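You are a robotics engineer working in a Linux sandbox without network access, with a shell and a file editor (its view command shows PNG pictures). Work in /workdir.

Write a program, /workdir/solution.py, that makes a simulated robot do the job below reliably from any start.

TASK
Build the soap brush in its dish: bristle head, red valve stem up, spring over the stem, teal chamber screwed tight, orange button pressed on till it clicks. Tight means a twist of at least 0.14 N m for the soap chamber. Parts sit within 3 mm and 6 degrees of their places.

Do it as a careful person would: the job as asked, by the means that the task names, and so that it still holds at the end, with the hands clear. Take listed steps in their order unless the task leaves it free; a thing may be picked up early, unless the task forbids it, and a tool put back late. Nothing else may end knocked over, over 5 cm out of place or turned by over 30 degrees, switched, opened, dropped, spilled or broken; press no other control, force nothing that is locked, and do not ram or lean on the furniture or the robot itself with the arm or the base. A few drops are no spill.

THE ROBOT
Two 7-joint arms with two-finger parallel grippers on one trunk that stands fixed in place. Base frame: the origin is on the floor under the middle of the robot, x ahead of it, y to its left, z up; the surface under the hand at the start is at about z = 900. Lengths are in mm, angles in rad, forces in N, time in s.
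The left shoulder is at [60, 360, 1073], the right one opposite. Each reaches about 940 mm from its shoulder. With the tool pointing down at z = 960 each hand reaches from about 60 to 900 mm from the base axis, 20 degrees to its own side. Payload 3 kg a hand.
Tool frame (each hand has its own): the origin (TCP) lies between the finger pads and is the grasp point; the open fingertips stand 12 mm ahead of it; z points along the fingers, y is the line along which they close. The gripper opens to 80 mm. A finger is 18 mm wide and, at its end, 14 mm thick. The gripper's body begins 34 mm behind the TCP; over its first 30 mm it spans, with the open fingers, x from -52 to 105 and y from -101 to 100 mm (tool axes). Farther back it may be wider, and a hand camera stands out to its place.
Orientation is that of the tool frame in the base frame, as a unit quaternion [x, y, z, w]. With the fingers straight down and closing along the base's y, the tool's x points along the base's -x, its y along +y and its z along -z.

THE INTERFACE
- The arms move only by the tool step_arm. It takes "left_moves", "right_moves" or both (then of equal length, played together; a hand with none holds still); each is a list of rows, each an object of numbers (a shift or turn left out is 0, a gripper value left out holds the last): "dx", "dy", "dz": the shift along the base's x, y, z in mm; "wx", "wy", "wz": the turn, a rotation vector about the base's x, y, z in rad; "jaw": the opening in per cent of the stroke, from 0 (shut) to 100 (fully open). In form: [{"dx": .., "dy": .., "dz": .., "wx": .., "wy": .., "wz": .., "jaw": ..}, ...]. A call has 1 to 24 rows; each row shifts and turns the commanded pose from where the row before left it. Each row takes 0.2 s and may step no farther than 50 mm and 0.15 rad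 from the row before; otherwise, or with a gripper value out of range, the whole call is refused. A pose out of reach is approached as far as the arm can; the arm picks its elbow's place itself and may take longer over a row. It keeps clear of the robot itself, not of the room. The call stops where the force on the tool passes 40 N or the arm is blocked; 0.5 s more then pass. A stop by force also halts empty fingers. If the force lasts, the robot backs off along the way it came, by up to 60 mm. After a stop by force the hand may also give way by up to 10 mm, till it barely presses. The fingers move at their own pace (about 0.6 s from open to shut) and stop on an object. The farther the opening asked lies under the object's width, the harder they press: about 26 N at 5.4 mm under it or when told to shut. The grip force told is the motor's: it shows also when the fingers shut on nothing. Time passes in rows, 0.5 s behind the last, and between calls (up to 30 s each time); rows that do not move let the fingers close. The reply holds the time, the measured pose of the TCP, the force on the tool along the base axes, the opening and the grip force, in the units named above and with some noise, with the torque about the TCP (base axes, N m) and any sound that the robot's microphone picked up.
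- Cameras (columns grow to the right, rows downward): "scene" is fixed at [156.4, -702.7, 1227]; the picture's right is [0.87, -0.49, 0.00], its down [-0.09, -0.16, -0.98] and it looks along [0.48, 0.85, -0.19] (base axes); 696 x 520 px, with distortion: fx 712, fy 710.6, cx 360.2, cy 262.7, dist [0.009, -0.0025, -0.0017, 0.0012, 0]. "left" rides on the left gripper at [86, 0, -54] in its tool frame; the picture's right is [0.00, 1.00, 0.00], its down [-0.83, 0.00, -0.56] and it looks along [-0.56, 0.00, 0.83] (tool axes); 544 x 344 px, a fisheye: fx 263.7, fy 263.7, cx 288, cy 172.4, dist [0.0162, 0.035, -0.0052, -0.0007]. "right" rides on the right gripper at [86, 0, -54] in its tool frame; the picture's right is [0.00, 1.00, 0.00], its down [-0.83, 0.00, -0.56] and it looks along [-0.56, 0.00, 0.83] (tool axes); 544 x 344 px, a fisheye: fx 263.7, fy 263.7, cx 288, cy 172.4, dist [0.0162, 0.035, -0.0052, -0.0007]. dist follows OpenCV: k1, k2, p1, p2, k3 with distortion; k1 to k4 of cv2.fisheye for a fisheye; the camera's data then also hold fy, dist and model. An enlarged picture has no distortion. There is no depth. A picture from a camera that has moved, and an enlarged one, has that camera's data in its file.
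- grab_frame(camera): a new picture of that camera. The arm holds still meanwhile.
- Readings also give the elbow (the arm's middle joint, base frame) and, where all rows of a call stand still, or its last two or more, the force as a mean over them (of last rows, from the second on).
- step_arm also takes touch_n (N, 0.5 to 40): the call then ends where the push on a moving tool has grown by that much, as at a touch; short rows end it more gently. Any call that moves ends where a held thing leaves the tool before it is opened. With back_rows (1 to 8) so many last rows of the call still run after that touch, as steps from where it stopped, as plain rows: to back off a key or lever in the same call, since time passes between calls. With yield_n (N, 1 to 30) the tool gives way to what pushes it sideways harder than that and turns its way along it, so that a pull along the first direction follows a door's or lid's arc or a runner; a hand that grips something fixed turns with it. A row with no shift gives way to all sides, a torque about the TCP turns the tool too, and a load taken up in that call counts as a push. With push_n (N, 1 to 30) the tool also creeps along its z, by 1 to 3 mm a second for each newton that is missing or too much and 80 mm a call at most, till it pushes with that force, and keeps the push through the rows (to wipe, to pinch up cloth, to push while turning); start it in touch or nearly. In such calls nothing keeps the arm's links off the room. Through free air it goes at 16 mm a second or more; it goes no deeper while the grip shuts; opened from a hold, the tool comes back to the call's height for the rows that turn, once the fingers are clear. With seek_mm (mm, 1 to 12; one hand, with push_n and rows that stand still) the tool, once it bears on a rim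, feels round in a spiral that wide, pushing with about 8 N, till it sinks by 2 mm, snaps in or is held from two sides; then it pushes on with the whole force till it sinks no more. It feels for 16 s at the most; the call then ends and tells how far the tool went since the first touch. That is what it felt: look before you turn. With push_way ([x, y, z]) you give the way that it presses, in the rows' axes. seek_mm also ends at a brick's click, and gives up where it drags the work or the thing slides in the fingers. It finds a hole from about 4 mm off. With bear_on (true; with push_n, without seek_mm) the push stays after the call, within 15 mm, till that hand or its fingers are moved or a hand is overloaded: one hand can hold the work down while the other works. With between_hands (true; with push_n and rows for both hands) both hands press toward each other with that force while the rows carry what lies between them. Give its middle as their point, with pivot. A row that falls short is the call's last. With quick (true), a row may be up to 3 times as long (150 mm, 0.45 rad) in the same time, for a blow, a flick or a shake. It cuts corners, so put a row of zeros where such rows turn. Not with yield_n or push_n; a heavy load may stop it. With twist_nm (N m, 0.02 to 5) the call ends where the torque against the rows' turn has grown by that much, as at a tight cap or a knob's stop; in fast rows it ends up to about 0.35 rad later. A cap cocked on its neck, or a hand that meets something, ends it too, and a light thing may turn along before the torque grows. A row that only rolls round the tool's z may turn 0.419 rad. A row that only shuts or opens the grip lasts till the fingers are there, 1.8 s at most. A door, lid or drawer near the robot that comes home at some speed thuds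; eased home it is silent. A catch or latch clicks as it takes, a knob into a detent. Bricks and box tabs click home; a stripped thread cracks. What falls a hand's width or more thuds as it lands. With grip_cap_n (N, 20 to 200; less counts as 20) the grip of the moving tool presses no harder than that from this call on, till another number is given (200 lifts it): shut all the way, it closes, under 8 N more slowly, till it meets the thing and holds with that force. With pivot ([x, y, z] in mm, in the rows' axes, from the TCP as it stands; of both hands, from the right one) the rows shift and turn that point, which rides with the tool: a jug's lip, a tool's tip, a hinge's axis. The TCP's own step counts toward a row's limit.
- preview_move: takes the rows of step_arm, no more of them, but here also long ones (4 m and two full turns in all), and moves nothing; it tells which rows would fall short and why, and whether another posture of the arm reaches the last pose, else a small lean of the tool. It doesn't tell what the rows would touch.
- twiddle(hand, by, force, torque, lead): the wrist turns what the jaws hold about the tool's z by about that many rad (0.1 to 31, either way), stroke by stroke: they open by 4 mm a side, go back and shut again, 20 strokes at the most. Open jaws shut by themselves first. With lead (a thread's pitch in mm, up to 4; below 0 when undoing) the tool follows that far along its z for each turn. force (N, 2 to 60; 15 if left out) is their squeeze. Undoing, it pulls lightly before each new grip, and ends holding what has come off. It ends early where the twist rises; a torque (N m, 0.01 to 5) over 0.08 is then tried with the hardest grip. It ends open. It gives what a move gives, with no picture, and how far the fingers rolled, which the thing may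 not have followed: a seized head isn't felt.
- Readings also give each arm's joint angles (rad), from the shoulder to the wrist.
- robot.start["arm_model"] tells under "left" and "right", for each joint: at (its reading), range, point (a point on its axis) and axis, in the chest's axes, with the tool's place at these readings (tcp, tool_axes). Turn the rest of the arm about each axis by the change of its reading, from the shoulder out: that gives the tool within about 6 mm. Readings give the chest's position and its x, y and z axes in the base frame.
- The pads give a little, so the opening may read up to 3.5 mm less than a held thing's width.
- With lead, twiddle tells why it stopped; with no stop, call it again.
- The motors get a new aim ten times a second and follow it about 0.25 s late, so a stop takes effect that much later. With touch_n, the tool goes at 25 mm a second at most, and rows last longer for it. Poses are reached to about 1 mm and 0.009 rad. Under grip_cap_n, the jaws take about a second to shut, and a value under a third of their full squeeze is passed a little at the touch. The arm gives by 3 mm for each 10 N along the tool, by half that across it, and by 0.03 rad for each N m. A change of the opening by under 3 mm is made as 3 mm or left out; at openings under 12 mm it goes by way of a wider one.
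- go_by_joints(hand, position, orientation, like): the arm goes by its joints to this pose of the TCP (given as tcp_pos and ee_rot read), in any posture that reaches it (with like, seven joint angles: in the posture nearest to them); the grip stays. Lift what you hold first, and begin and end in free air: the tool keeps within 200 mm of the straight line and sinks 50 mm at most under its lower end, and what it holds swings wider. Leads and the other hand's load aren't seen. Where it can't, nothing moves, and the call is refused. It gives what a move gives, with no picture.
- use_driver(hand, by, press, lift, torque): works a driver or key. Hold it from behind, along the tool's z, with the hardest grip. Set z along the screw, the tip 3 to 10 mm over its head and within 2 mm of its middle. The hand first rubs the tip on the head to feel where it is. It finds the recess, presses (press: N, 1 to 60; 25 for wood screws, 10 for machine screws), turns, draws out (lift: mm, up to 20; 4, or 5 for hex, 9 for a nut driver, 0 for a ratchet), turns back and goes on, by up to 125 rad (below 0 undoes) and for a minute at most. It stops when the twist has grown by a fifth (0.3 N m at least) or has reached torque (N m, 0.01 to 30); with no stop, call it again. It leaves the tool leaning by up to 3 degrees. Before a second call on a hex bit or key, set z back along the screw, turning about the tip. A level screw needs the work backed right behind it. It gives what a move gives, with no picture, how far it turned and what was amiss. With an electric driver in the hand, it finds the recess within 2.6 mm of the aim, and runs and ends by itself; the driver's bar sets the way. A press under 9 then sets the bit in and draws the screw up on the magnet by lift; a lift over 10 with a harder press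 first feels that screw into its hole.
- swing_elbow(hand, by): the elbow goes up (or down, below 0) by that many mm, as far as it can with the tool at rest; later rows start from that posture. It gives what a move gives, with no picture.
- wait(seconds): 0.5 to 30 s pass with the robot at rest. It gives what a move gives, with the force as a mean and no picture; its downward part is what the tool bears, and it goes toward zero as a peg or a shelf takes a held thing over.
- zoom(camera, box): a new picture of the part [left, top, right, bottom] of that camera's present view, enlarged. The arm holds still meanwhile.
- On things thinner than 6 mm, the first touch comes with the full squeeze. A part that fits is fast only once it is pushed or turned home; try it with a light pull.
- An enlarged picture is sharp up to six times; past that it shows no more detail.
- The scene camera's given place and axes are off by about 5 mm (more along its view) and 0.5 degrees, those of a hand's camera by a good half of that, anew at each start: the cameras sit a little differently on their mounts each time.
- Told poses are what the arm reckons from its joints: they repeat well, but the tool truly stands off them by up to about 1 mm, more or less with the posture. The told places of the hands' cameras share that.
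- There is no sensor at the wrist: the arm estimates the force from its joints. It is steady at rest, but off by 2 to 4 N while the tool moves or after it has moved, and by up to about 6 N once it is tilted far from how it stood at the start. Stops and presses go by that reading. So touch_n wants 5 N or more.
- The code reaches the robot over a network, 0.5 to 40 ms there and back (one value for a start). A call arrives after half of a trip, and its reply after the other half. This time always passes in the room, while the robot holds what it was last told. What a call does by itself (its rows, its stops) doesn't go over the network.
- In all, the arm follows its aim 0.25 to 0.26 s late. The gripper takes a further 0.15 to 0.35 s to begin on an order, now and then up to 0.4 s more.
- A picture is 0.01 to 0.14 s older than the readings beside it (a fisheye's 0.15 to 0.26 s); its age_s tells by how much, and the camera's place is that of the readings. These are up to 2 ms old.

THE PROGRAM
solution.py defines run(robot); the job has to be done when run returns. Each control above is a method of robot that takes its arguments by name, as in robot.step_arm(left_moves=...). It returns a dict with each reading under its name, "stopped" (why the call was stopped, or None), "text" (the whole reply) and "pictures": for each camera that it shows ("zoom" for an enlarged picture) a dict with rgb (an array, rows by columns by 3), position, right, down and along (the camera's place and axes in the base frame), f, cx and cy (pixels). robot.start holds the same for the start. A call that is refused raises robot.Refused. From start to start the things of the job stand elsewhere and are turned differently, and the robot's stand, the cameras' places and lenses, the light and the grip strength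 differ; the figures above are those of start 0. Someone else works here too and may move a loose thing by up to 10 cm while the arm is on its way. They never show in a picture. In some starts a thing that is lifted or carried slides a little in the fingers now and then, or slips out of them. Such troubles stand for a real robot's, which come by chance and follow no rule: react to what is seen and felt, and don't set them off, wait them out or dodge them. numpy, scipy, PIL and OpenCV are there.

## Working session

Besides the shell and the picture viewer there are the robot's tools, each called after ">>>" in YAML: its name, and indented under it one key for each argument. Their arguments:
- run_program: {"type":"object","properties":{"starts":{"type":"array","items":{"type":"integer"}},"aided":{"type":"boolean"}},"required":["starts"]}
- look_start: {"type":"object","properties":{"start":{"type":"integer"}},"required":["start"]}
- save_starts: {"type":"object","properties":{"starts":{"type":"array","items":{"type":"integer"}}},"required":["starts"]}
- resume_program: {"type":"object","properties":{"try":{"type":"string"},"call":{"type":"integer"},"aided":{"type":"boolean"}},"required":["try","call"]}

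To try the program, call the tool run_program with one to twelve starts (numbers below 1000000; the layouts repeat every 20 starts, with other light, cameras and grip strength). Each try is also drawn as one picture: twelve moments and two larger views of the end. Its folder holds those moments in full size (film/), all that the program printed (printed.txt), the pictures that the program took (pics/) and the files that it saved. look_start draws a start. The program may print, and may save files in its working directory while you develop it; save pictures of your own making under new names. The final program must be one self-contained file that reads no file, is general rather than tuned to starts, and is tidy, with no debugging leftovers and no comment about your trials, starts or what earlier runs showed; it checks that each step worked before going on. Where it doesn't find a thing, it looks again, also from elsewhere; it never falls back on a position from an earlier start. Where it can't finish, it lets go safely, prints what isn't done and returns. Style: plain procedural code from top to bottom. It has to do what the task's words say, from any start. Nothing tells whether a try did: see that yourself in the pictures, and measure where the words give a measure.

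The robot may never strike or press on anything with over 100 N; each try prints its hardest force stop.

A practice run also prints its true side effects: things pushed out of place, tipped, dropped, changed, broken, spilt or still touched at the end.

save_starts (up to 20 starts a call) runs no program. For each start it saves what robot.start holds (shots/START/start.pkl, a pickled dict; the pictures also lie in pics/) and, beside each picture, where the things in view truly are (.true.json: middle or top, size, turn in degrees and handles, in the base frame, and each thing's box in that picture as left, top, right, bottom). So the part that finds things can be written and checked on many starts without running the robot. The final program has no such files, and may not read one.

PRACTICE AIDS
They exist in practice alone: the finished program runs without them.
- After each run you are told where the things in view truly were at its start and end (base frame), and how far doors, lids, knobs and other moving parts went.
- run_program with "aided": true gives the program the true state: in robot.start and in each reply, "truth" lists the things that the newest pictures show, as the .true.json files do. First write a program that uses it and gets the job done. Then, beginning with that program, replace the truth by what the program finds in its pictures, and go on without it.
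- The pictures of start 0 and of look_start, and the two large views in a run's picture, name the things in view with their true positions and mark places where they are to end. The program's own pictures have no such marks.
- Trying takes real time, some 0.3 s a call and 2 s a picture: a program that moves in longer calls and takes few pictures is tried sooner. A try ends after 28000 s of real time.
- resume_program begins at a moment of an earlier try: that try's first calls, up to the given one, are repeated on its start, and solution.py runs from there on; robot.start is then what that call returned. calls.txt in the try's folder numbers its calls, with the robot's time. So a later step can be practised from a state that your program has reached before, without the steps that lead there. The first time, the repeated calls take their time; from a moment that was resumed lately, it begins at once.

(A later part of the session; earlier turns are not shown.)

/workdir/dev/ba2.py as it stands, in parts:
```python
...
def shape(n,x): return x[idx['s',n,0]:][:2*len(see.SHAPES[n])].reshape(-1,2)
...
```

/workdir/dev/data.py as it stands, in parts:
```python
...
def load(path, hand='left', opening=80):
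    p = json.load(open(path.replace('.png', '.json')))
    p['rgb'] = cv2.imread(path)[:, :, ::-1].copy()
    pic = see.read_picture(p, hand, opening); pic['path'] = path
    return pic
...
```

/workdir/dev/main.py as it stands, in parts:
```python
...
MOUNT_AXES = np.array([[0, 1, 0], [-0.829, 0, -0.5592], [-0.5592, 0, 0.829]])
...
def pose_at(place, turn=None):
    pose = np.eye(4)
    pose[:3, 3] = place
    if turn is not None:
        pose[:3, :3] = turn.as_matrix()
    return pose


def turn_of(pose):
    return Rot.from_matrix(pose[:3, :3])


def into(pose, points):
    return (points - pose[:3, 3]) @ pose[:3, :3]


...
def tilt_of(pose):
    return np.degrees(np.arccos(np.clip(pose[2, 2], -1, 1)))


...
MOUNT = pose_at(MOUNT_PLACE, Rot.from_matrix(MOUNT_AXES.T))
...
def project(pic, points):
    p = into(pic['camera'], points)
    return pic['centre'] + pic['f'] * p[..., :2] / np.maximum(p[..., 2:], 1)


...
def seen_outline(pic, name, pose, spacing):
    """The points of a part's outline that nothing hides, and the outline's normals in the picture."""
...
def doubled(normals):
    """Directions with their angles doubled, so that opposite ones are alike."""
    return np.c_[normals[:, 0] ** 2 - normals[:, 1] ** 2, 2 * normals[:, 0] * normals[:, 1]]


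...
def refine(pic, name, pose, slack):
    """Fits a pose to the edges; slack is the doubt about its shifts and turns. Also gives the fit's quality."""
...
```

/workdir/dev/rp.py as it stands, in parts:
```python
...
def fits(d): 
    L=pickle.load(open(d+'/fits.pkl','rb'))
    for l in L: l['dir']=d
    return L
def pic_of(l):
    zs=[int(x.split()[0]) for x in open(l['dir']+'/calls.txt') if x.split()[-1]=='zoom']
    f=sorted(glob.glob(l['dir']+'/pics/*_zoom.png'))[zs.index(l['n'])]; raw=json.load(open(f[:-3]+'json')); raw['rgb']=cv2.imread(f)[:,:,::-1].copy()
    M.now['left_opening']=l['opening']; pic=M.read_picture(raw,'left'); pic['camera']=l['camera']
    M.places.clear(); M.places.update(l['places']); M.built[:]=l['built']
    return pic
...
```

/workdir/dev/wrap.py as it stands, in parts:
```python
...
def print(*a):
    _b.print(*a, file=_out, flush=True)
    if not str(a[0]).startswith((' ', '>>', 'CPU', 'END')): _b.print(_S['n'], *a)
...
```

```bash
cd /workdir && awk '/>> centre/{f=1} f' runs/018_start3/log.txt | head -46 | cut -c1-150
```

```text
>> centre
  103   fit_upright dish q0.74 [447.2 23.5 899.8 t0.0] true [448 23 900-916 t0]  0.2s
  104   fit_upright chamber q0.59 [448.3 26.0 938.8 t0.2] true [449 25 939-991 t0]  0.2s
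  105 t177 r n23  [ 449.4   27.2 1017. ] yaw45 lean0.2 o74.5 F[ 0.3 -0.8 -0.8] Tz0.02  
  106 t178 r n3  [ 448.2   26.4 1008.8] yaw45 lean0.2 o74.5 F[ 0.6 -0.2  0.7] Tz0.03  
  107 t180 r n8 {'touch_n': 7} [448.5  26.9 970.1] yaw45 lean0.1 o74.5 F[0.7 0.7 1.2] Tz0.09  
  108 t182 r n1  [448.5  26.8 970. ] yaw45 lean0.2 o51.5 F[0.6 0.7 1.4] Tz0.08  
  109 t183 r n3  [448.5  26.9 972.7] yaw45 lean0.2 o51.5 F[0.5 0.8 0.2] Tz-0.06  
  110 t184 r n3  [447.3  23.9 973.1] yaw45 lean0.2 o51.5 F[1.  0.4 0.1] Tz-0.06  
  111 t186 r n4 {'touch_n': 6} [447.8  24.1 969.9] yaw45 lean0.2 o51.5 F[ 0.9 -0.1  1.2] Tz0.02 STOP stopped in row 4 (right hand): the force on the t
  112 t186 r n1  [447.8  24.  969.9] yaw45 lean0.2 o74.5 F[0.9 0.  0.6] Tz0.02  
  113 t188 r n4  [ 447.    24.1 1018.7] yaw45 lean0.2 o74.5 F[ 0.8 -0.6 -0.2] Tz-0.09  
  114   fit_upright dish q0.78 [447.6 23.8 899.7 t0.0] true [448 23 900-916 t0]  0.1s
  115   fit_upright chamber q0.66 [446.2 23.7 938.9 t0.2] true [447 23 939-991 t0]  0.1s
  116 t189 r n3  [ 445.9   23.6 1009. ] yaw45 lean0.2 o74.5 F[-0.3 -2.1  0.3] Tz0.0  
  117 t192 r n8 {'touch_n': 7} [446.2  23.5 971.1] yaw45 lean0.1 o74.5 F[ 0.8 -1.   0.5] Tz0.13  
  118 t193 r n1  [446.3  23.5 970.8] yaw45 lean0.0 o51.5 F[ 1.  -1.   0.4] Tz0.13  
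  119 t194 r n3  [446.4  23.6 973.6] yaw45 lean0.0 o51.5 F[ 1.3 -0.5 -1.6] Tz-0.01  
  120 t195 r n3  [447.4  23.2 973.2] yaw45 lean0.0 o51.5 F[ 1.5 -0.4 -1.6] Tz-0.01  
  121 t197 r n4 {'touch_n': 6} [447.7  24.1 970.7] yaw45 lean0.0 o51.5 F[ 1.2 -0.9 -0.1] Tz-0.04 STOP stopped in row 4 (right hand): the force on the 
  122 t198 r n1  [447.7  24.1 970.6] yaw45 lean0.0 o74.5 F[ 1.2 -0.8 -0.2] Tz-0.04  
  123 t199 r n4  [ 447.1   23.8 1019.1] yaw45 lean0.0 o74.5 F[ 1.2  0.6 -0.6] Tz0.01  
  124   fit_upright dish q0.76 [447.4 23.8 899.7 t0.0] true [448 23 900-916 t0]  0.1s
  125   fit_upright chamber q0.65 [446.9 24.9 939.0 t0.2] true [448 24 939-991 t0]  0.1s
  126 t201 r n3  [ 446.4   24.7 1009. ] yaw45 lean0.0 o74.5 F[-0.1 -0.3  0. ] Tz0.0  
  127 t203 r n8 {'touch_n': 7} [446.9  24.7 970.5] yaw45 lean0.1 o74.5 F[-0.2  0.1 -0.1] Tz0.11  
  128 t205 r n1  [447.   24.7 970.6] yaw45 lean0.0 o51.5 F[-0.2  0.1 -0.1] Tz0.1  
  129 t206 r n3  [447.   24.8 973.3] yaw45 lean0.1 o51.5 F[ 0.7 -0.3 -0.8] Tz0.01  
  130 t207 r n3  [448.   23.5 973.9] yaw45 lean0.0 o51.5 F[ 0.7  0.1 -0.8] Tz-0.01  
  131 t208 r n4 {'touch_n': 6} [447.3  23.5 970.6] yaw45 lean0.0 o51.5 F[ 1.2 -0.1  1. ] Tz0.0 STOP stopped in row 4 (right hand): the force on the to
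  132 t209 r n1  [447.3  23.5 970.6] yaw45 lean0.0 o74.5 F[ 1.1 -0.2  0.4] Tz0.0  
  133 t211 r n4  [ 447.1   23.7 1019.3] yaw45 lean0.0 o74.5 F[ 0.8 -0.4 -1.4] Tz-0.14  
Trying again: the brush is off the middle of its dish.
  134 t212 r n1  [ 447.1   23.7 1019.3] yaw45 lean0.0 o80.0 F[ 0.9 -0.4 -1.5] Tz-0.15  
  135 t213 r n3  [ 447.2   23.7 1034.3] yaw45 lean0.0 o80.0 F[-0.4 -0.3 -1.3] Tz-0.18  
>> centre
  136 t214 r n3  [ 447.6   23.9 1018.9] yaw45 lean0.0 o80.0 F[-0.2 -1.4 -0.8] Tz0.04  
  137   fit_upright dish q0.76 [447.8 23.8 899.7 t0.0] true [448 23 900-916 t0]  0.1s
  138   fit_upright chamber q0.65 [446.7 24.3 939.0 t0.2] true [448 24 939-991 t0]  0.2s
  139 t216 r n1  [ 447.5   23.9 1019. ] yaw45 lean0.0 o74.1 F[-0.3 -1.5 -0.8] Tz0.04  
  140 t217 r n3  [ 446.5   24.  1009.4] yaw45 lean0.0 o74.1 F[-0.3 -0.3  0.4] Tz0.08  
  141 t219 r n8 {'touch_n': 7} [447.   24.3 970.5] yaw45 lean0.1 o74.1 F[ 1.3 -0.6  0.3] Tz0.01  
  142 t220 r n1  [447.   24.4 970.6] yaw45 lean0.2 o51.5 F[ 1.3 -0.6  0.3] Tz0.0  
  143 t222 r n3  [446.9  24.3 973.2] yaw45 lean0.1 o51.5 F[ 1.8 -0.1 -1. ] Tz-0.17  
  144 t223 r n3  [448.1  23.9 974. ] yaw45 lean0.1 o51.5 F[ 1.9 -0.3 -0.8] Tz-0.18  
  145 t224 r n4 {'touch_n': 6} [448.   23.9 970.4] yaw45 lean0.2 o51.5 F[1.6 0.  1. ] Tz-0.1 STOP stopped in row 4 (right hand): the force on the tool
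```

```bash
cd /workdir && cat > dev/ba3.py <<'E'
"""bundle adjust mount (6) + focal scale from a run's logged upright fits"""
import sys; sys.path.insert(0,'dev')
import numpy as np, main as M, rp
from scipy.spatial.transform import Rotation as Rot
from scipy.optimize import least_squares
def obs_of(d, last=999):
    O=[]; hand=None; hands={}
    for line in open(d+'/log.txt'):
        w=line.split()
        if len(w)>3 and w[0].isdigit() and w[1][0]=='t' and w[2] in 'lr': hands[int(w[0])]=w[2]
    for l in rp.fits(d):
        if l['f']=='spot' or l['q']<.42 or l['n']>last or l['name'] in('spring','button'): continue
        pic=rp.pic_of(l); P,N=M.seen_outline(pic,l['name'],l['pose'],1.0)
        pose,q=M.refine(pic,l['name'],l['pose'],[3,3,3,1e-4,1e-4,1e-4]) if l['f']!='fit_held' else M.refine(pic,l['name'],l['pose'],[3,3,3,1e-4,1e-4,1e-4])
        P,N=M.seen_outline(pic,l['name'],pose,1.0); px=M.project(pic,P)
        dist,i=pic['tree'].query(np.c_[px,3*M.doubled(N)]); w=pic['weights'][i]*np.exp(-.5*(dist/1.2)**2)
        t=l['truth'][rp.NAMES[l['name']]]
        O.append(dict(l=l,hand=hands[max(k for k in hands if k<l['n'])],own=M.into(pose,P),N=N,E=pic['edges'][i,:2],w=w,f=pic['f'],c=pic['centre'],tool=pic['tool'],pose=pose,q=q,camera=pic['camera'],true=np.array([*t['centre'][:2],t['foot_top_z'][0]]),rel=np.linalg.inv(pic['camera'])@pose))
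    return O
def solve(O,free):
    keys=sorted({(o['l']['name'],*o['true']) for o in O if o['l']['f']!='fit_held'}); O=[o for o in O if o['l']['f']!='fit_held']
    def res(x):
        r=[]
        mount=M.pose_at(x[:3])@M.MOUNT@M.pose_at(0,Rot.from_rotvec(np.radians(x[3:6])))
        for o in O:
            k=keys.index((o['l']['name'],*o['true'])); p=o['true']+x[7+3*k:10+3*k]
            q=M.into(o['tool']@mount,o['own']+p); px=o['c']+o['f']*(1+x[6]/100)*q[:,:2]/q[:,2:]
            r.append(((px-o['E'])*o['N']).sum(1)*np.sqrt(o['w'])*.5)
        pr=np.r_[[10]*3,[1 if 'r' in free else 1e-4]*3,2 if 'f' in free else 1e-4,[1,1,.3]*len(keys)]
        return np.r_[np.concatenate(r),x/pr]
    s=least_squares(res,np.zeros(7+3*len(keys)))
    print(free,'cost %.0f'%s.cost,'shift',s.x[:3],'cam axes',M.MOUNT_AXES@s.x[:3],'rot',s.x[3:6],'f%% %.2f'%s.x[6],'obj rms',np.sqrt((s.x[7:].reshape(-1,3)**2).mean(0)))
    return s.x
if __name__=='__main__':
    for d in sys.argv[1:]:
        A=obs_of(d,60 if d.endswith('t4') else 999)
        for h in 'lr':
            O=[o for o in A if o['hand']==h]
            if len(O)<5: continue
            print(d,h,len(O))
            for free in ('t','tr','trf'): x=solve(O,free)
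E
time python3 dev/ba3.py runs/018_start4 runs/018_start0 runs/018_start2 runs/018_start3 runs/018_start5 runs/018_start6
```

```text
runs/018_start4 l 18
t cost 518 shift [ 3.34  2.06 -8.84] cam axes [ 2.06  2.17 -9.19] rot [ 0.  0. -0.] f% 0.00 obj rms [1.28 1.28 1.95]
tr cost 300 shift [ 2.51 -6.3  -9.92] cam axes [-6.3   3.47 -9.63] rot [ 0.18  3.1  -4.43] f% 0.00 obj rms [0.46 0.58 0.71]
trf cost 293 shift [  3.83  -6.28 -11.92] cam axes [ -6.28   3.49 -12.03] rot [ 0.21  3.05 -4.37] f% 1.63 obj rms [0.45 0.61 0.74]
runs/018_start0 l 12
t cost 420 shift [-2.17 -2.17  5.61] cam axes [-2.17 -1.34  5.86] rot [0. 0. 0.] f% 0.00 obj rms [1.22 0.7  0.73]
tr cost 391 shift [-2.73 -3.07  5.2 ] cam axes [-3.07 -0.65  5.84] rot [ 0.25  0.34 -0.44] f% 0.00 obj rms [1.14 0.63 0.74]
trf cost 388 shift [-2.1  -2.99  4.38] cam axes [-2.99 -0.71  4.81] rot [ 0.25  0.31 -0.38] f% 0.77 obj rms [1.21 0.66 0.8 ]
runs/018_start0 r 18
t cost 5603 shift [-1.55  1.38  9.28] cam axes [ 1.38 -3.9   8.56] rot [ 0.  0. -0.] f% -0.00 obj rms [6.1  3.12 4.43]
tr cost 968 shift [ -6.18 -16.85   6.22] cam axes [-16.85   1.65   8.62] rot [  0.56   7.14 -10.57] f% -0.00 obj rms [1.23 0.69 0.79]
trf cost 966 shift [ -6.56 -16.65   6.93] cam axes [-16.65   1.57   9.41] rot [  0.54   7.09 -10.48] f% -0.57 obj rms [1.23 0.7  0.82]
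runs/018_start2 l 22
t cost 66394 shift [ 1.75 -2.03 12.21] cam axes [-2.03 -8.28  9.15] rot [ 0.  0. -0.] f% -0.00 obj rms [18.91  7.06 14.96]
tr cost 19596 shift [-12.09 -24.     6.68] cam axes [-24.     6.29  12.3 ] rot [  3.09   8.86 -13.1 ] f% 0.00 obj rms [8.35 2.97 7.5 ]
trf cost 19542 shift [-10.73 -24.87   3.96] cam axes [-24.87   6.68   9.28] rot [  3.19   9.04 -13.4 ] f% 2.55 obj rms [8.46 2.97 7.71]
runs/018_start3 r 32
t cost 91519 shift [2.73 0.01 8.59] cam axes [ 0.01 -7.07  5.59] rot [ 0. -0.  0.] f% -0.00 obj rms [9.27 8.67 8.66]
tr cost 7606 shift [-10.03  28.16   1.69] cam axes [28.16  7.37  7.01] rot [  1.36 -11.07  17.11] f% 0.00 obj rms [1.22 1.71 1.66]
trf cost 7469 shift [-8.12 29.29 -2.16] cam axes [29.29  7.93  2.75] rot [  1.53 -11.21  17.39] f% 3.29 obj rms [1.27 1.66 1.46]
runs/018_start5 l 25
t cost 303 shift [ 1.66 -1.28 -4.67] cam axes [-1.28  1.23 -4.81] rot [-0.  0.  0.] f% 0.00 obj rms [0.82 0.42 0.7 ]
tr cost 246 shift [ 1.61  4.14 -4.36] cam axes [ 4.14  1.1  -4.51] rot [-0.13 -1.98  3.06] f% -0.00 obj rms [0.65 0.32 0.39]
trf cost 245 shift [ 1.42  4.11 -4.04] cam axes [ 4.11  1.09 -4.14] rot [-0.14 -1.97  3.05] f% -0.25 obj rms [0.65 0.32 0.38]
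runs/018_start6 l 24
t cost 308 shift [ 2.92 -0.11 -0.93] cam axes [-0.11 -1.9  -2.41] rot [ 0. -0. -0.] f% 0.00 obj rms [0.85 0.54 0.48]
tr cost 283 shift [ 2.52 -1.35 -1.13] cam axes [-1.35 -1.46 -2.34] rot [ 0.16  0.45 -0.67] f% 0.00 obj rms [0.8  0.52 0.48]
trf cost 273 shift [ 3.43 -1.44 -2.48] cam axes [-1.44 -1.45 -3.97] rot [ 0.2   0.48 -0.71] f% 1.14 obj rms [0.86 0.54 0.59]
real	0m35.286s
user	0m46.869s
sys	0m0.419s
```

```bash
cd /workdir && cat > dev/ba4.py <<'E'
import sys; sys.path.insert(0,'dev')
from ba3 import *
for d in sys.argv[1:]:
    print(d)
    for o in obs_of(d,60 if d.endswith('t4') else 999):
        l=o['l']; told=o['tool']@M.MOUNT; p=(told@o['rel'])[:3,3]
        e=o['tool'][:3,:3].T@(o['true']-p)
        print(f"{l['n']:4d} {o['hand']} {l['f'][4:]:8s}{l['name']:8s} q{o['q']:.2f} in tool",M.into(o['tool'],o['true']).round(0),' err(tool)',e.round(1), 'rng %.0f'%np.linalg.norm(o['rel'][:3,3]))
E
python3 dev/ba4.py runs/018_start4 runs/018_start5 runs/018_start3
```

```text
runs/018_start4
   9 l upright dish     q0.52 in tool [ 5.  4. 98.]  err(tool) [ 3.9  2.7 -9.9] rng 183
  11 l upright dish     q0.60 in tool [ 5. -3. 98.]  err(tool) [  4.2   1.7 -11.1] rng 184
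  13 l upright dish     q0.61 in tool [ 5. -4. 97.]  err(tool) [  3.2   1.  -11.3] rng 183
  17 l upright head     q0.52 in tool [ 4.  5. 74.]  err(tool) [  4.2   2.3 -10.6] rng 164
  24 l held    head     q0.54 in tool [ 3. -0. 31.]  err(tool) [  3.9   1.5 -11.5] rng 129
  24 l upright dish     q0.57 in tool [ 4.  1. 69.]  err(tool) [  4.4   1.9 -11.1] rng 159
  29 l upright head     q0.58 in tool [ 4. -0. 73.]  err(tool) [  4.2   1.4 -11. ] rng 163
  33 l upright valve    q0.72 in tool [ 4.  2. 72.]  err(tool) [  3.8   1.4 -11. ] rng 161
  39 l held    valve    q0.52 in tool [ 2.  0. 32.]  err(tool) [  4.5   1.8 -12. ] rng 132
  39 l upright head     q0.45 in tool [  3.  -1. 100.]  err(tool) [  4.1   1.2 -10.9] rng 187
  44 l held    valve    q0.52 in tool [ 3. -0. 33.]  err(tool) [  5.3   1.4 -11.2] rng 132
  44 l upright head     q0.44 in tool [ 5.  1. 99.]  err(tool) [  3.8   2.2 -10.9] rng 185
  49 l held    valve    q0.53 in tool [ 3. -0. 33.]  err(tool) [  5.8   1.5 -11.3] rng 132
  49 l upright head     q0.44 in tool [ 5.  1. 99.]  err(tool) [  4.3   2.4 -10.8] rng 185
  54 l held    valve    q0.53 in tool [ 3. -0. 33.]  err(tool) [  5.1   1.5 -11.9] rng 133
  54 l upright head     q0.44 in tool [  5.   2. 100.]  err(tool) [  4.    2.5 -10.8] rng 185
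  59 l held    valve    q0.54 in tool [ 3.  1. 33.]  err(tool) [  5.4   2.4 -11.3] rng 133
  59 l upright head     q0.43 in tool [ 6.  1. 99.]  err(tool) [  4.3   2.5 -10.8] rng 185
runs/018_start5
   5 l upright dish     q0.61 in tool [  0.   1. 100.]  err(tool) [ 1.  -0.9 -5.1] rng 181
   7 l upright dish     q0.59 in tool [  0.  -1. 100.]  err(tool) [ 2.  -0.4 -5.3] rng 182
   9 l upright dish     q0.61 in tool [  0.  -3. 100.]  err(tool) [ 2.5 -1.5 -5.3] rng 182
  13 l upright head     q0.53 in tool [-1.  1. 76.]  err(tool) [ 2.  -0.6 -4.8] rng 161
  20 l held    head     q0.44 in tool [ 0.  0. 33.]  err(tool) [ 1.6 -1.1 -4.7] rng 127
  20 l upright dish     q0.59 in tool [ 0.  0. 71.]  err(tool) [ 1.5 -0.5 -5. ] rng 157
  25 l upright head     q0.51 in tool [ 1. -0. 74.]  err(tool) [ 1.5 -1.1 -4.8] rng 159
  29 l upright valve    q0.69 in tool [ 0.  1. 74.]  err(tool) [ 1.4 -1.  -4.5] rng 159
  35 l held    valve    q0.54 in tool [ 1.  1. 35.]  err(tool) [ 1.5 -0.7 -5. ] rng 128
  35 l upright head     q0.47 in tool [  1.   1. 104.]  err(tool) [ 1.5 -1.1 -4.8] rng 185
  40 l upright valve    q0.58 in tool [ 1.  1. 72.]  err(tool) [ 1.8 -0.5 -4.9] rng 158
  49 l upright valve    q0.47 in tool [ 0.  2. 87.]  err(tool) [ 1.8 -0.6 -4.8] rng 170
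  58 l upright chamber  q0.58 in tool [ 1. -0. 82.]  err(tool) [ 1.6 -1.2 -4.8] rng 165
  64 l held    chamber  q0.45 in tool [ 0.  1. 33.]  err(tool) [ 1.8 -0.4 -4.9] rng 127
  64 l upright head     q0.42 in tool [  1.   1. 133.]  err(tool) [ 1.4 -0.9 -4.6] rng 210
  69 l upright chamber  q0.55 in tool [-0. -0. 81.]  err(tool) [ 1.4 -1.3 -5.1] rng 165
  70 l upright chamber  q0.55 in tool [-0. -0. 81.]  err(tool) [ 1.4 -1.3 -5.1] rng 165
 100 l upright chamber  q0.53 in tool [ 0.  0. 86.]  err(tool) [ 0.8 -1.7 -5. ] rng 169
 101 l upright dish     q0.68 in tool [  1.   4. 125.]  err(tool) [ 0.5 -0.9 -5.3] rng 203
 102 l upright chamber  q0.52 in tool [ 0.  0. 86.]  err(tool) [ 0.9 -1.7 -5. ] rng 169
 112 l upright dish     q0.73 in tool [ -0.   1. 119.]  err(tool) [ 1.1 -0.5 -5.3] rng 199
 113 l upright chamber  q0.57 in tool [ 0.  0. 80.]  err(tool) [ 1.6 -1.3 -5. ] rng 164
 123 l upright chamber  q0.52 in tool [ 0.  1. 92.]  err(tool) [ 1.3 -1.2 -4.8] rng 175
 134 l upright dish     q0.68 in tool [ -0.   2. 136.]  err(tool) [ 1.2 -0.6 -5.4] rng 214
 135 l upright chamber  q0.50 in tool [ 0.  1. 97.]  err(tool) [ 1.7 -1.2 -4.6] rng 178
runs/018_start3
   6 r upright dish     q0.61 in tool [  3.  -3. 101.]  err(tool) [ 3.  -0.6 -2.2] rng 179
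   8 r upright dish     q0.54 in tool [  2.   2. 101.]  err(tool) [ 4.4 -0.9 -2.4] rng 181
  10 r upright dish     q0.57 in tool [  3.   5. 101.]  err(tool) [ 5.1  0.6 -2.6] rng 180
  14 r upright head     q0.62 in tool [ 4. -4. 77.]  err(tool) [ 3.6 -1.5 -2.7] rng 158
  21 r held    head     q0.52 in tool [ 0. -2. 34.]  err(tool) [ 4.4 -1.4 -2.3] rng 128
  21 r upright dish     q0.60 in tool [ 1. -3. 72.]  err(tool) [ 3.9 -1.  -2.7] rng 156
  26 r upright head     q0.55 in tool [-0. -2. 74.]  err(tool) [ 3.9 -1.3 -2.6] rng 159
  30 r upright valve    q0.70 in tool [ 3.  1. 74.]  err(tool) [ 4.5 -1.1 -3. ] rng 158
  36 r held    valve    q0.50 in tool [ 0. -1. 35.]  err(tool) [ 4.4 -0.6 -2.9] rng 129
  36 r upright head     q0.47 in tool [ -1.  -2. 103.]  err(tool) [ 2.7 -0.8 -2.4] rng 183
  41 r upright valve    q0.61 in tool [ 0. -1. 72.]  err(tool) [ 4.3 -1.4 -2.8] rng 157
  50 r upright valve    q0.57 in tool [-12.  -4.  88.]  err(tool) [ 4.2 -0.9 -3. ] rng 177
  59 r upright chamber  q0.68 in tool [ 3. -5. 83.]  err(tool) [ 3.5 -0.9 -2.8] rng 164
  65 r held    chamber  q0.63 in tool [-1. -2. 33.]  err(tool) [ 3.3 -1.5 -2. ] rng 127
  70 r upright chamber  q0.62 in tool [-1. -2. 81.]  err(tool) [ 3.4 -1.6 -2.2] rng 164
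  71 r upright chamber  q0.62 in tool [-1. -2. 81.]  err(tool) [ 3.4 -1.6 -2.2] rng 164
 102 r upright chamber  q0.62 in tool [-0.  1. 87.]  err(tool) [ 4.3  1.6 -2.6] rng 170
 103 r upright dish     q0.75 in tool [ -3.   2. 125.]  err(tool) [ 4.5  1.1 -2.9] rng 205
 104 r upright chamber  q0.59 in tool [-1.  1. 86.]  err(tool) [ 4.   1.5 -2.5] rng 169
 114 r upright dish     q0.79 in tool [  1.  -3. 119.]  err(tool) [ 4.2 -0.7 -2.9] rng 198
 115 r upright chamber  q0.66 in tool [ 1. -2. 80.]  err(tool) [ 3.7 -1.  -2.4] rng 163
 124 r upright dish     q0.76 in tool [  1.  -2. 120.]  err(tool) [ 4.  -0.7 -2.7] rng 198
 125 r upright chamber  q0.65 in tool [-0. -2. 81.]  err(tool) [ 3.6 -1.3 -2.4] rng 164
 137 r upright dish     q0.76 in tool [  1.  -2. 120.]  err(tool) [ 4.3 -0.4 -2.7] rng 198
 138 r upright chamber  q0.65 in tool [-0. -1. 81.]  err(tool) [ 3.1 -1.  -2.4] rng 163
 148 r upright dish     q0.75 in tool [  1.  -2. 119.]  err(tool) [ 4.1 -0.6 -2.5] rng 197
 149 r upright chamber  q0.64 in tool [ 0. -1. 80.]  err(tool) [ 3.7 -0.6 -2.3] rng 164
 159 r upright chamber  q0.62 in tool [ 1. -2. 93.]  err(tool) [ 3.5 -0.7 -2.3] rng 174
 165 r upright dish     q0.75 in tool [ -0.  -2. 136.]  err(tool) [ 4.4 -0.6 -2.6] rng 213
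 166 r upright chamber  q0.66 in tool [-1. -2. 97.]  err(tool) [ 3.7 -1.5 -2.6] rng 178
 176 r upright dish     q0.74 in tool [  1.  -2. 138.]  err(tool) [ 4.3 -0.8 -2.9] rng 214
 177 r upright chamber  q0.66 in tool [-0. -2. 99.]  err(tool) [ 3.4 -1.2 -2.5] rng 180
```

```bash
cd /workdir && python3 - <<'E'
import sys; sys.path.insert(0,'dev')
import pickle, numpy as np, main as M
from scipy.spatial.transform import Rotation as Rot
np.set_printoptions(precision=2,suppress=True,linewidth=200)
for s in range(20):
    d=pickle.load(open(f'shots/{s}/start.pkl','rb')); o=[]
    for h in ('left','right'):
        p=d['pictures'][h]; T=M.pose_at(d[h+'_tcp_pos'],Rot.from_quat(d[h+'_ee_rot'])); C=M.pose_at(p['position'],Rot.from_matrix(np.array([p['right'],p['down'],p['along']]).T))
        m=np.linalg.inv(T)@C; o+= [m[:3,3], np.degrees(M.turn_of(np.linalg.inv(M.MOUNT)@m).as_rotvec()), round(p['f'],1), p['rgb'].shape[:2]]
    print(s,*o)
print({k:v for k,v in d['pictures']['left'].items() if k!='rgb'}); print(d.keys())
E
cat runs/018_start4/pics/003_zoom.json
```

```text
0 [ 86.7   0.3 -54. ] [-0.25  0.02  0.01] 263.7 (344, 544) [ 87.01   0.7  -54.33] [-0.31  0.01  0.01] 263.7 (344, 544)
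1 [ 85.9   -0.36 -54.1 ] [-0.19  0.08  0.03] 263.7 (344, 544) [ 85.29  -0.4  -54.47] [-0.15  0.04 -0.01] 263.7 (344, 544)
2 [ 86.41  -0.5  -54.03] [-0.24  0.07 -0.04] 263.7 (344, 544) [ 86.99  -1.07 -54.38] [-0.14  0.01 -0.09] 263.7 (344, 544)
3 [ 86.59   0.39 -54.07] [-0.19  0.04  0.09] 263.7 (344, 544) [ 86.8   0.7 -54.5] [-0.22  0.06 -0.  ] 263.7 (344, 544)
4 [ 84.2   -0.23 -51.7 ] [-0.21 -0.04 -0.04] 263.7 (344, 544) [ 86.   -1.5 -54.4] [-0.27  0.01 -0.02] 263.7 (344, 544)
5 [ 86.4   -0.03 -54.2 ] [-0.22 -0.07  0.01] 263.7 (344, 544) [ 87.31  -0.5  -54.33] [-0.27 -0.01 -0.01] 263.7 (344, 544)
6 [ 86.3   0.4 -53.9] [-0.27  0.01 -0.14] 263.7 (344, 544) [ 86.6    0.77 -54.2 ] [-0.34 -0.06 -0.04] 263.7 (344, 544)
7 [ 86.    -0.03 -54.2 ] [-0.04  0.02  0.03] 263.7 (344, 544) [ 85.3   -0.03 -54.6 ] [-0.1   0.01  0.03] 263.7 (344, 544)
8 [ 86.21  -0.3  -53.93] [-0.26  0.   -0.05] 263.7 (344, 544) [ 86.6  -1.2 -54.4] [-0.23 -0.01 -0.08] 263.7 (344, 544)
9 [ 86.4  -0.5 -54.1] [-0.27  0.08 -0.01] 263.7 (344, 544) [ 86.5  -0.9 -54.5] [-0.26  0.09  0.02] 263.7 (344, 544)
10 [ 86.    0.4 -53.9] [-0.12 -0.03 -0.12] 263.7 (344, 544) [ 86.2   1.1 -54.2] [-0.14 -0.03 -0.16] 263.7 (344, 544)
11 [ 85.89  -0.71 -54.07] [-0.24  0.03  0.04] 263.7 (344, 544) [ 86.2  -1.  -54.3] [-0.25  0.01  0.  ] 263.7 (344, 544)
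12 [ 86.2   0.5 -54.1] [-0.26  0.01 -0.05] 263.7 (344, 544) [ 86.5   1.  -54.4] [-0.26  0.04 -0.1 ] 263.7 (344, 544)
13 [ 86.6   0.4 -54.1] [-0.35  0.07 -0.02] 263.7 (344, 544) [ 87.    0.8 -54.4] [-0.31  0.07 -0.01] 263.7 (344, 544)
14 [ 86.01   0.11 -53.93] [-0.3   0.02 -0.08] 263.7 (344, 544) [ 86.     1.01 -54.5 ] [-0.19  0.06 -0.06] 263.7 (344, 544)
15 [ 86.   -0.1 -54.2] [-0.26  0.    0.11] 263.7 (344, 544) [ 85.2  -0.5 -54.3] [-0.26  0.03  0.13] 263.7 (344, 544)
16 [ 86.8  -0.1 -54. ] [-0.2   0.11 -0.05] 263.7 (344, 544) [ 86.8   -0.53 -54.4 ] [-0.22  0.07 -0.03] 263.7 (344, 544)
17 [ 86.1   0.  -54.2] [-0.29 -0.07 -0.08] 263.7 (344, 544) [ 85.59   0.57 -54.37] [-0.24 -0.07 -0.06] 263.7 (344, 544)
18 [ 86.5   -0.27 -54.1 ] [-0.28  0.05 -0.11] 263.7 (344, 544) [ 87.3  -0.9 -54.2] [-0.23  0.04 -0.05] 263.7 (344, 544)
19 [ 86.4   0.2 -54. ] [-0.21  0.02 -0.01] 263.7 (344, 544) [ 86.7   0.8 -54.4] [-0.22  0.08 -0.03] 263.7 (344, 544)
{'position': array([ 384.4,  212.9, 1209.7]), 'right': array([-0.,  1.,  0.]), 'down': array([0.83, 0.  , 0.56]), 'along': array([ 0.56,  0.  , -0.83]), 'f': 263.7, 'cx': 288.0, 'cy': 172.4, 'fy': 263.7, 'dist': array([ 0.02,  0.04, -0.01, -0.  ]), 'model': 'fisheye', 'age_s': 0.234}
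dict_keys(['stopped', 'text', 'clock', 'left_tcp_pos', 'left_ee_rot', 'left_ft_force', 'left_wrist_torque', 'left_opening', 'left_grip_force', 'left_joint angles', 'left_elbow', 'right_tcp_pos', 'right_ee_rot', 'right_ft_force', 'right_wrist_torque', 'right_opening', 'right_grip_force', 'right_joint angles', 'right_elbow', 'chest position', 'chest axes', 'pictures', 'arm_model'])
{"position": [451.6, 95.7, 1191.7], "right": [0.5609, 0.8279, -0.0036], "down": [0.6859, -0.4622, 0.5621], "along": [0.4637, -0.3178, -0.8271], "f": 595.4, "cx": 283.4, "cy": 351.3, "age_s": 0.189}
```

```bash
cd /workdir && python3 - <<'E'
import sys,re; sys.path.insert(0,'dev')
import pickle, numpy as np, main as M, rp
np.set_printoptions(precision=1,suppress=True,linewidth=200)
for d in ('runs/018_start3','runs/018_start4','runs/018_start2'):
    tcp={}
    for line in open(d+'/log.txt'):
        m=re.match(r'\s+(\d+) t\d+ ([lr]) n.*?\[([^\]]*)\] yaw(-?\d+) lean([\d.]+)',line)
        if m: tcp[int(m[1])]=(m[2],np.array(m[3].split(),float),m[4],m[5])
    seen=set(); print(d)
    for l in rp.fits(d):
        if l['n']-1 in tcp and l['n'] not in seen:
            seen.add(l['n']); h,p,yaw,lean=tcp[l['n']-1]
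            if len(seen)<22: print(l['n'],h,p,yaw,lean,'tool-from-cam minus tcp: base',l['tool'][:3,3]-p,'tool',l['tool'][:3,:3].T@(l['tool'][:3,3]-p),'lean %.1f'%(180-M.tilt_of(l['tool'])))
E
```

```text
runs/018_start3
3 r [ 532.3  -13.1 1139.8] 36 0.3 tool-from-cam minus tcp: base [-0.6  0.8  0.7] tool [-0.   1.  -0.7] lean 0.2
6 r [ 451.5   22.6 1000.3] 4 0.4 tool-from-cam minus tcp: base [-0.7  0.9  0.9] tool [ 0.6  1.  -0.9] lean 0.1
8 r [ 450.9   20.6 1000.6] 84 0.1 tool-from-cam minus tcp: base [-0.7  0.9  0.7] tool [-0.8  0.8 -0.7] lean 0.4
10 r [ 448.2   25.1 1000. ] 159 0.3 tool-from-cam minus tcp: base [-0.7  0.9  0.6] tool [-1.  -0.6 -0.6] lean 0.3
14 r [616.5 -85.5 976. ] 26 0.0 tool-from-cam minus tcp: base [-0.9  0.7  0.6] tool [ 0.5  1.1 -0.6] lean 0.2
21 r [446.5  20.9 971.2] 75 0.2 tool-from-cam minus tcp: base [-0.9  0.6  0.8] tool [-0.3  1.1 -0.8] lean 0.3
26 r [446.9  19.8 977.9] 75 0.2 tool-from-cam minus tcp: base [-0.9  1.   0.8] tool [-0.7  1.1 -0.8] lean 0.3
30 r [496.4 191.1 973.8] 51 0.1 tool-from-cam minus tcp: base [-0.8  0.6  0.7] tool [-0.   1.  -0.7] lean 0.3
36 r [ 446.2   21.1 1007.3] 44 0.2 tool-from-cam minus tcp: base [-0.6  0.7  0.8] tool [-0.1  0.9 -0.8] lean 0.3
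41 r [ 446.7   20.9 1009.9] 44 0.2 tool-from-cam minus tcp: base [-0.9  1.1  0.9] tool [-0.2  1.4 -0.9] lean 0.3
44 r [580.4 -13.5 953.4] 34 8.1 tool-from-cam minus tcp: base [-0.5  0.9  0.7] tool [ 0.   1.  -0.7] lean 7.8
50 r [ 446.1   22.7 1026.5] 45 8.4 tool-from-cam minus tcp: base [-0.6  0.7  0.9] tool [ 0.   0.9 -0.8] lean 8.2
55 r [ 446.7   22.2 1006.6] 45 8.7 tool-from-cam minus tcp: base [-0.7  0.8  0.9] tool [ 0.   1.1 -0.9] lean 8.5
59 r [517.1 -58.1 981.9] 4 0.3 tool-from-cam minus tcp: base [-0.5  1.1  0.7] tool [ 0.4  1.1 -0.7] lean 0.2
65 r [ 447.3   20.8 1036.4] 45 0.7 tool-from-cam minus tcp: base [-0.7  1.   0.9] tool [-0.2  1.2 -0.9] lean 0.5
70 r [ 446.4   21.5 1024.7] 45 0.5 tool-from-cam minus tcp: base [-0.9  0.8  1.1] tool [ 0.1  1.2 -1.1] lean 0.6
102 r [ 448.7   24.8 1025. ] 207 1.0 tool-from-cam minus tcp: base [-0.8  0.8  0.5] tool [-0.3 -1.1 -0.5] lean 0.8
114 r [ 447.    24.1 1018.7] 45 0.2 tool-from-cam minus tcp: base [-0.7  0.9  0.6] tool [-0.2  1.2 -0.6] lean 0.2
124 r [ 447.1   23.8 1019.1] 45 0.0 tool-from-cam minus tcp: base [-0.6  1.   0.6] tool [-0.3  1.1 -0.6] lean 0.2
137 r [ 447.6   23.9 1018.9] 45 0.0 tool-from-cam minus tcp: base [-0.6  0.7  0.7] tool [-0.1  0.9 -0.7] lean 0.2
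148 r [ 447.9   23.6 1018.7] 45 0.2 tool-from-cam minus tcp: base [-0.7  0.8  0.8] tool [-0.1  1.1 -0.8] lean 0.2
runs/018_start4
3 l [ 521.2   48.5 1139.9] -34 0.2 tool-from-cam minus tcp: base [ 1.6 -1.3 -1.9] tool [-2.1 -0.1  1.9] lean 0.3
9 l [ 595.6  -16.6 1000. ] 5 0.2 tool-from-cam minus tcp: base [ 2.1 -0.3 -2. ] tool [-2.  -0.4  2. ] lean 0.2
11 l [ 597.3  -15.4 1000. ] -75 0.1 tool-from-cam minus tcp: base [ 0.3 -2.1 -2.2] tool [-2.1 -0.3  2.2] lean 0.1
13 l [592.4 -18.7 999.6] -150 0.1 tool-from-cam minus tcp: base [-1.2 -1.3 -2.2] tool [-1.7  0.5  2.2] lean 0.2
17 l [622.3 178.6 976.2] -18 0.3 tool-from-cam minus tcp: base [ 1.7 -0.9 -1.8] tool [-1.9 -0.3  1.9] lean 0.2
24 l [594.2 -15.  971. ] -35 0.5 tool-from-cam minus tcp: base [ 1.6 -1.4 -2.3] tool [-2.  -0.2  2.3] lean 0.5
29 l [595.5 -15.8 980.5] -35 0.8 tool-from-cam minus tcp: base [ 1.6 -1.4 -2. ] tool [-2.1 -0.2  2.1] lean 0.9
33 l [558.6  98.1 974.1] -28 0.2 tool-from-cam minus tcp: base [ 1.4 -1.1 -2.2] tool [-1.7 -0.3  2.2] lean 0.3
39 l [ 594.9  -16.3 1007.4] -35 0.4 tool-from-cam minus tcp: base [ 1.7 -1.2 -2. ] tool [-2.1  0.   2. ] lean 0.5
44 l [ 595.7  -16.6 1006.6] -35 0.8 tool-from-cam minus tcp: base [ 1.5 -1.4 -2.3] tool [-2.  -0.3  2.3] lean 1.1
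49 l [ 595.7  -16.6 1006.2] -35 0.8 tool-from-cam minus tcp: base [ 1.7 -1.7 -1.9] tool [-2.4 -0.4  1.9] lean 1.1
54 l [ 595.8  -17.2 1006.9] -35 1.0 tool-from-cam minus tcp: base [ 1.3 -1.5 -2.1] tool [-1.9 -0.4  2.1] lean 1.2
59 l [ 596.1  -16.9 1006.4] -35 1.2 tool-from-cam minus tcp: base [ 1.4 -1.7 -1.9] tool [-2.  -0.6  1.9] lean 1.4
64 l [ 595.3  -17.1 1006.5] -35 1.2 tool-from-cam minus tcp: base [ 1.5 -1.3 -2.1] tool [-1.9 -0.2  2.1] lean 1.4
72 l [ 595.5  -17.  1023.6] -36 0.1 tool-from-cam minus tcp: base [ 1.7 -1.5 -1.9] tool [-2.2 -0.2  1.9] lean 0.2
75 l [ 522.3   34.8 1140.2] -36 0.1 tool-from-cam minus tcp: base [ 1.6 -1.4 -2.1] tool [-2.1 -0.2  2.1] lean 0.3
90 l [ 617.5   71.5 1139.9] -104 0.4 tool-from-cam minus tcp: base [-0.2 -2.3 -1.8] tool [-2.2  0.4  1.8] lean 0.5
105 l [ 510.6  -42.  1140.1] 16 0.3 tool-from-cam minus tcp: base [ 1.5  0.1 -2.2] tool [-1.4 -0.3  2.2] lean 0.4
121 l [ 681.    12.3 1140.3] -161 0.3 tool-from-cam minus tcp: base [-1.6 -1.1 -2.6] tool [-1.8  0.5  2.6] lean 0.5
137 l [ 596.   -16.2 1023.1] -35 0.4 tool-from-cam minus tcp: base [ 1.3 -1.4 -2.1] tool [-1.9 -0.4  2.1] lean 0.3
140 l [ 522.2   35.2 1139.5] -35 0.4 tool-from-cam minus tcp: base [ 1.6 -1.6 -2.2] tool [-2.3 -0.4  2.2] lean 0.3
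runs/018_start2
3 l [ 509.   104.5 1139.8] -30 0.3 tool-from-cam minus tcp: base [-0.4 -0.4  0.6] tool [ 0.1 -0.5 -0.6] lean 0.5
6 l [ 692.7  138.8 1000.2] 21 0.4 tool-from-cam minus tcp: base [-0.1 -0.1  0.4] tool [ 0.1 -0.1 -0.4] lean 0.5
8 l [ 692.9  140.3 1000.6] -59 0.3 tool-from-cam minus tcp: base [-0.5 -0.2  0.2] tool [ 0.1 -0.5 -0.2] lean 0.3
10 l [ 694.   137.9 1000.3] -134 0.1 tool-from-cam minus tcp: base [-0.3 -0.3  0.9] tool [-0.4 -0.  -0.9] lean 0.4
14 l [704.8   2.2 976.5] -44 0.1 tool-from-cam minus tcp: base [-0.2 -0.5  0.2] tool [-0.2 -0.5 -0.2] lean 0.1
21 l [691.9 137.4 971. ] -19 0.3 tool-from-cam minus tcp: base [-0.5 -0.3  0.4] tool [ 0.4 -0.4 -0.4] lean 0.2
26 l [691.4 137.5 977.2] -19 0.3 tool-from-cam minus tcp: base [-0.4 -0.3  0.5] tool [ 0.3 -0.4 -0.5] lean 0.5
30 l [597.1  75.  973.2] -28 0.4 tool-from-cam minus tcp: base [ 0.1 -0.4  0.4] tool [-0.2 -0.3 -0.4] lean 0.5
36 l [ 691.2  137.5 1008. ] -19 0.6 tool-from-cam minus tcp: base [-0.4 -0.3  0.6] tool [ 0.3 -0.5 -0.6] lean 0.7
41 l [ 690.8  137.4 1009.7] -19 0.8 tool-from-cam minus tcp: base [-0.1 -0.1  0.2] tool [ 0.1 -0.1 -0.2] lean 1.0
44 l [633.1  19.4 953.7] -61 0.3 tool-from-cam minus tcp: base [-0.1 -0.2  0.5] tool [-0.2 -0.2 -0.5] lean 0.4
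50 l [ 691.4  137.5 1026. ] -19 0.4 tool-from-cam minus tcp: base [-0.1 -0.1  0.4] tool [ 0.1 -0.2 -0.4] lean 0.5
55 l [ 689.7  137.5 1007.9] -19 3.4 tool-from-cam minus tcp: base [-0.2 -0.3  0.2] tool [ 0.1 -0.3 -0.2] lean 3.5
59 l [ 684.6 -107.5  981.6] 38 0.3 tool-from-cam minus tcp: base [-0.3 -0.1  0.2] tool [ 0.3  0.1 -0.2] lean 0.5
65 l [ 690.9  137.  1036.6] -20 0.5 tool-from-cam minus tcp: base [-0.2 -0.3  0.3] tool [ 0.1 -0.4 -0.3] lean 0.7
70 l [ 690.9  137.4 1024.7] -20 1.0 tool-from-cam minus tcp: base [-0.3 -0.4  0.3] tool [ 0.2 -0.5 -0.3] lean 1.1
101 l [ 696.5  135.5 1025.3] 23 0.8 tool-from-cam minus tcp: base [-0.3 -0.2  0.1] tool [ 0.3 -0.1 -0.1] lean 0.9
113 l [ 692.4  136.4 1018.7] -19 0.3 tool-from-cam minus tcp: base [-0.3 -0.2 -0. ] tool [ 0.2 -0.2  0. ] lean 0.2
118 r [ 665.6  113.9 1021.8] -2 0.2 tool-from-cam minus tcp: base [-1.  -0.8  0.3] tool [ 1.  -0.8 -0.3] lean 0.4
120 r [ 665.6  114.8 1021.9] 78 0.3 tool-from-cam minus tcp: base [-0.7 -0.8  0.6] tool [ 0.9  0.5 -0.6] lean 0.4
122 r [ 664.6  113.8 1021.7] 153 0.2 tool-from-cam minus tcp: base [-0.8 -0.8  0.8] tool [-0.3  1.1 -0.8] lean 0.1
```

```bash
cd /workdir && python3 -c "
import json
L=json.load(open('runs/015_start0/log.json')); print(L['log'][12]); print(L['truth'] if len(str(L['truth']))<300 else str(L['truth'])[:300])
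import pickle,sys; sys.path.insert(0,'dev')
o=pickle.load(open('/tmp/obs2.pkl','rb'))[0]; print(o.keys(), o['pic'].keys())"
```

```text
{'tag': 'dish', 'hand': 'left', 'position': [509.5, -43.0, 1053.8], 'opening': 79.9, 'centre': [576.0, -16.0, 908.0], 'yaw': -64.0}
{'dish': [576.0, -16.0, 908.0], 'head': [632.0, 106.0, 923.0], 'valve': [748.0, 152.0, 922.0], 'spring': [586.0, -98.0, 912.0], 'chamber': [645.0, -176.0, 926.0], 'button': [690.0, -31.0, 912.0]}
dict_keys(['run', 'name', 'pic', 'pose', 'true', 'ba']) dict_keys(['rgb', 'f', 'centre', 'told', 'camera', 'tool', 'hand', 'opening', 'field', 'blurred', 'edges', 'weights', 'tree', 'path'])
```

```bash
cd /workdir && awk '/put right button/{f=1} f' runs/018_start2/log.txt | sed -n 6,13p | cut -c1-190; grep -h "fit_held" runs/018*/log.txt runs/017*/printed.txt | grep -v "valve q0.5[234] .59" | cut -c1-170; python3 dev/rp.py runs/018_start2 132f 126 137 runs/018_start0 $(grep "fit_held button" runs/018_start0/log.txt | awk '{print $1":button"}') runs/018_start3 $(grep "fit_held button" runs/018_start3/log.txt | awk '{print $1":button"}') runs/018_start5 $(grep "fit_held button" runs/018_start5/log.txt | awk '{print $1":button"}') runs/018_start6 $(grep "fit_held button" runs/018_start6/log.txt | awk '{print $1":button"}')
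```

```text
  133 t220 r n3  [ 691.   133.1 1016.9] yaw38 lean13.3 o38.5 F[ 1.9 -1.  -0.2] Tz0.11  
  134 t222 r n5 {'touch_n': 6} [ 690.8  132.9 1010.1] yaw38 lean13.2 o38.6 F[ 2.4 -1.9  2.3] Tz0.14 STOP stopped in row 5 (right hand): the force on the tool changed by as much as was asked;
  135 t223 r n1  [ 690.8  132.9 1010. ] yaw38 lean13.2 o59.6 F[ 2.4 -1.8  1.6] Tz0.15  
  136 t225 r n4  [ 690.1  133.2 1040.3] yaw38 lean13.2 o59.6 F[ 2.4 -2.5 -0.1] Tz0.04  
  137   fit_upright button q0.42 [691.8 134.0 986.8 t0.1] true [692 135 984-1018 t12]  0.1s
Trying again: the button is not in its place.
>> pick button
  138 t226 l n1  [ 380.2  439.8 1219.7] yaw-0 lean0.3 o60.4 F[-0.5  0.   1.6] Tz0.09  
   22   fit_held head q0.55 [576.0 -16.2 938.1 t0.2] true [576 -16 938-984 t0] held [-0.5  0.  32.9] guess [-0.3  0.1 32.6] 0.1s
   37   fit_held valve q0.57 [575.3 -16.3 973.4 t0.5] true [575 -16 974-1018 t1] held [-0.7 -0.1 35.8] guess [ 0.1  0.1 35.3] 0.0s
   51   fit_held spring q0.48 [575.2 -16.3 1004.5 t1.0] true [575 -16 1005-1029 t0] held [-3.8 -0.1 21.2] guess [-3.3  0.1 20.2] 0.3s
   74   fit_held chamber q0.56 [573.5 -16.3 1005.5 t0.2] true [574 -16 1005-1057 t0] held [ 0.4  0.3 33.2] guess [-0.3 -0.1 32.5] 0.1s
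  134   fit_held button q0.64 [577.2 -12.1 1012.4 t2.0] true [577 -13 1013-1037 t0] held [-3.1  0.6 20.3] guess [-0.2  0.1 18.5] 0.1s
   21   fit_held head q0.51 [691.2 137.2 938.3 t0.1] true [692 137 938-984 t0] held [ 0.3 -0.1 33.1] guess [ 0.1  0.  32.8] 0.1s
   36   fit_held valve q0.54 [690.9 137.2 973.1 t0.1] true [691 137 973-1017 t0] held [ 0.3 -0.  35.5] guess [ 0.2 -0.1 34.8] 0.0s
   50   fit_held spring q0.51 [692.7 137.0 1004.1 t2.9] true [692 137 1005-1029 t0] held [-0.7  0.1 22.3] guess [-0.1 -0.1 20.9] 0.4s
   65   fit_held chamber q0.58 [690.9 136.7 1004.9 t0.1] true [691 136 1005-1057 t0] held [ 0.2  0.1 32. ] guess [ 0.5 -0.  31.7] 0.1s
  132   fit_held button q0.66 [695.8 138.4 1011.7 t2.4] true [694 138 1013-1036 t0] held [ 1.5 -0.1 21.1] guess [ 5.4  0.  18.3] 0.4s
   21   fit_held head q0.52 [445.5 21.8 938.1 t0.3] true [447 21 938-984 t0] held [-0.3  0.  33.8] guess [-0.1 -0.  32.9] 0.1s
   36   fit_held valve q0.50 [445.6 21.9 972.5 t0.4] true [446 21 973-1017 t0] held [-0.1  0.1 35.6] guess [-0.   0.1 34.6] 0.0s
   50   fit_held spring q0.50 [445.1 23.4 1005.3 t0.5] true [446 23 1006-1030 t1] held [-2.8  0.1 21.8] guess [-3.2 -0.2 21.2] 0.3s
   65   fit_held chamber q0.63 [446.5 21.8 1004.5 t0.3] true [448 21 1004-1057 t1] held [-0.1 -0.  32.8] guess [-0.  -0.1 32.2] 0.1s
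  159   fit_held button q0.69 [447.0 26.0 1012.5 t1.0] true [448 25 1013-1037 t0] held [-0.5  0.2 20. ] guess [ 0.3  0.  18.9] 0.1s
   24   fit_held head q0.54 [593.9 -15.0 937.2 t0.4] true [593 -15 938-984 t0] held [ 2.6  0.2 31.4] guess [ 0.5  0.1 32.7] 0.1s
   20   fit_held head q0.44 [391.9 20.8 938.5 t0.2] true [392 21 938-984 t0] held [ 0.3  0.2 33. ] guess [ 0.2 -0.1 32.6] 1.2s
   35   fit_held valve q0.54 [390.5 19.6 974.2 t0.2] true [391 20 974-1018 t0] held [ 0.8  0.3 35.2] guess [ 0.6 -0.  35.3] 0.0s
   49   fit_held spring q0.48 [390.5 18.9 1004.6 t0.6] true [390 19 1005-1029 t0] held [-0.6  0.3 21. ] guess [-0.1  0.  20.6] 0.4s
   64   fit_held chamber q0.45 [390.6 19.4 1005.3 t0.5] true [391 20 1005-1057 t0] held [ 0.1  0.1 32.2] guess [ 0.  -0.  31.9] 0.9s
  123   fit_held button q0.63 [393.9 16.2 1010.9 t3.2] true [392 19 1013-1037 t0] held [-4.1  0.4 20.6] guess [-0.6 -0.1 18.6] 0.4s
   23   fit_held head q0.51 [497.5 75.2 938.5 t0.2] true [498 75 938-985 t0] held [ 0.1 -0.2 33.8] guess [ 0.7 -0.1 33.3] 0.1s
   38   fit_held valve q0.48 [497.3 76.3 972.5 t0.4] true [497 76 973-1017 t0] held [ 0.3 -0.4 36.1] guess [ 0.7 -0.1 35.5] 0.4s
   52   fit_held spring q0.47 [496.5 76.6 1004.8 t0.6] true [497 76 1005-1029 t0] held [ 3.1 -0.3 21.1] guess [ 2.7 -0.1 20.8] 0.4s
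   67   fit_held chamber q0.51 [496.1 76.6 1003.5 t0.5] true [497 76 1003-1056 t1] held [ 0.7 -0.4 32.9] guess [-0.4  0.1 32.2] 0.1s
  126   fit_held button q0.58 [501.9 74.1 1011.5 t3.5] true [500 76 1013-1037 t0] held [-3.7 -0.2 21.2] guess [-0.2  0.  18.8] 0.3s
   45   fit_held head q0.52 [434.0 64.5 938.7 t0.4] true [434 65 938-984 t0] held [ 0.6 -0.1 33. ] guess [ 0.2  0.  33.2] 0.2s
   60   fit_held valve q0.57 [434.5 65.0 973.5 t0.3] true [435 65 973-1017 t0] held [ 1.  -0.3 35.3] guess [ 0.3  0.  35.4] 0.1s
   74   fit_held spring q0.57 [434.6 64.7 1007.1 t0.1] true [435 65 1007-1031 t0] held [ 0.7 -0.2 20.2] guess [-0.3  0.  20.8] 0.0s
   89   fit_held chamber q0.56 [434.5 64.9 1005.8 t0.6] true [435 65 1006-1058 t0] held [ 0.7 -0.1 31.5] guess [-0.1  0.  31.4] 0.1s
  148   fit_held button q0.73 [436.6 63.4 1012.8 t2.6] true [435 65 1014-1038 t1] held [-1.8 -0.4 19.8] guess [ 0.1 -0.  18.5] 0.0s
```

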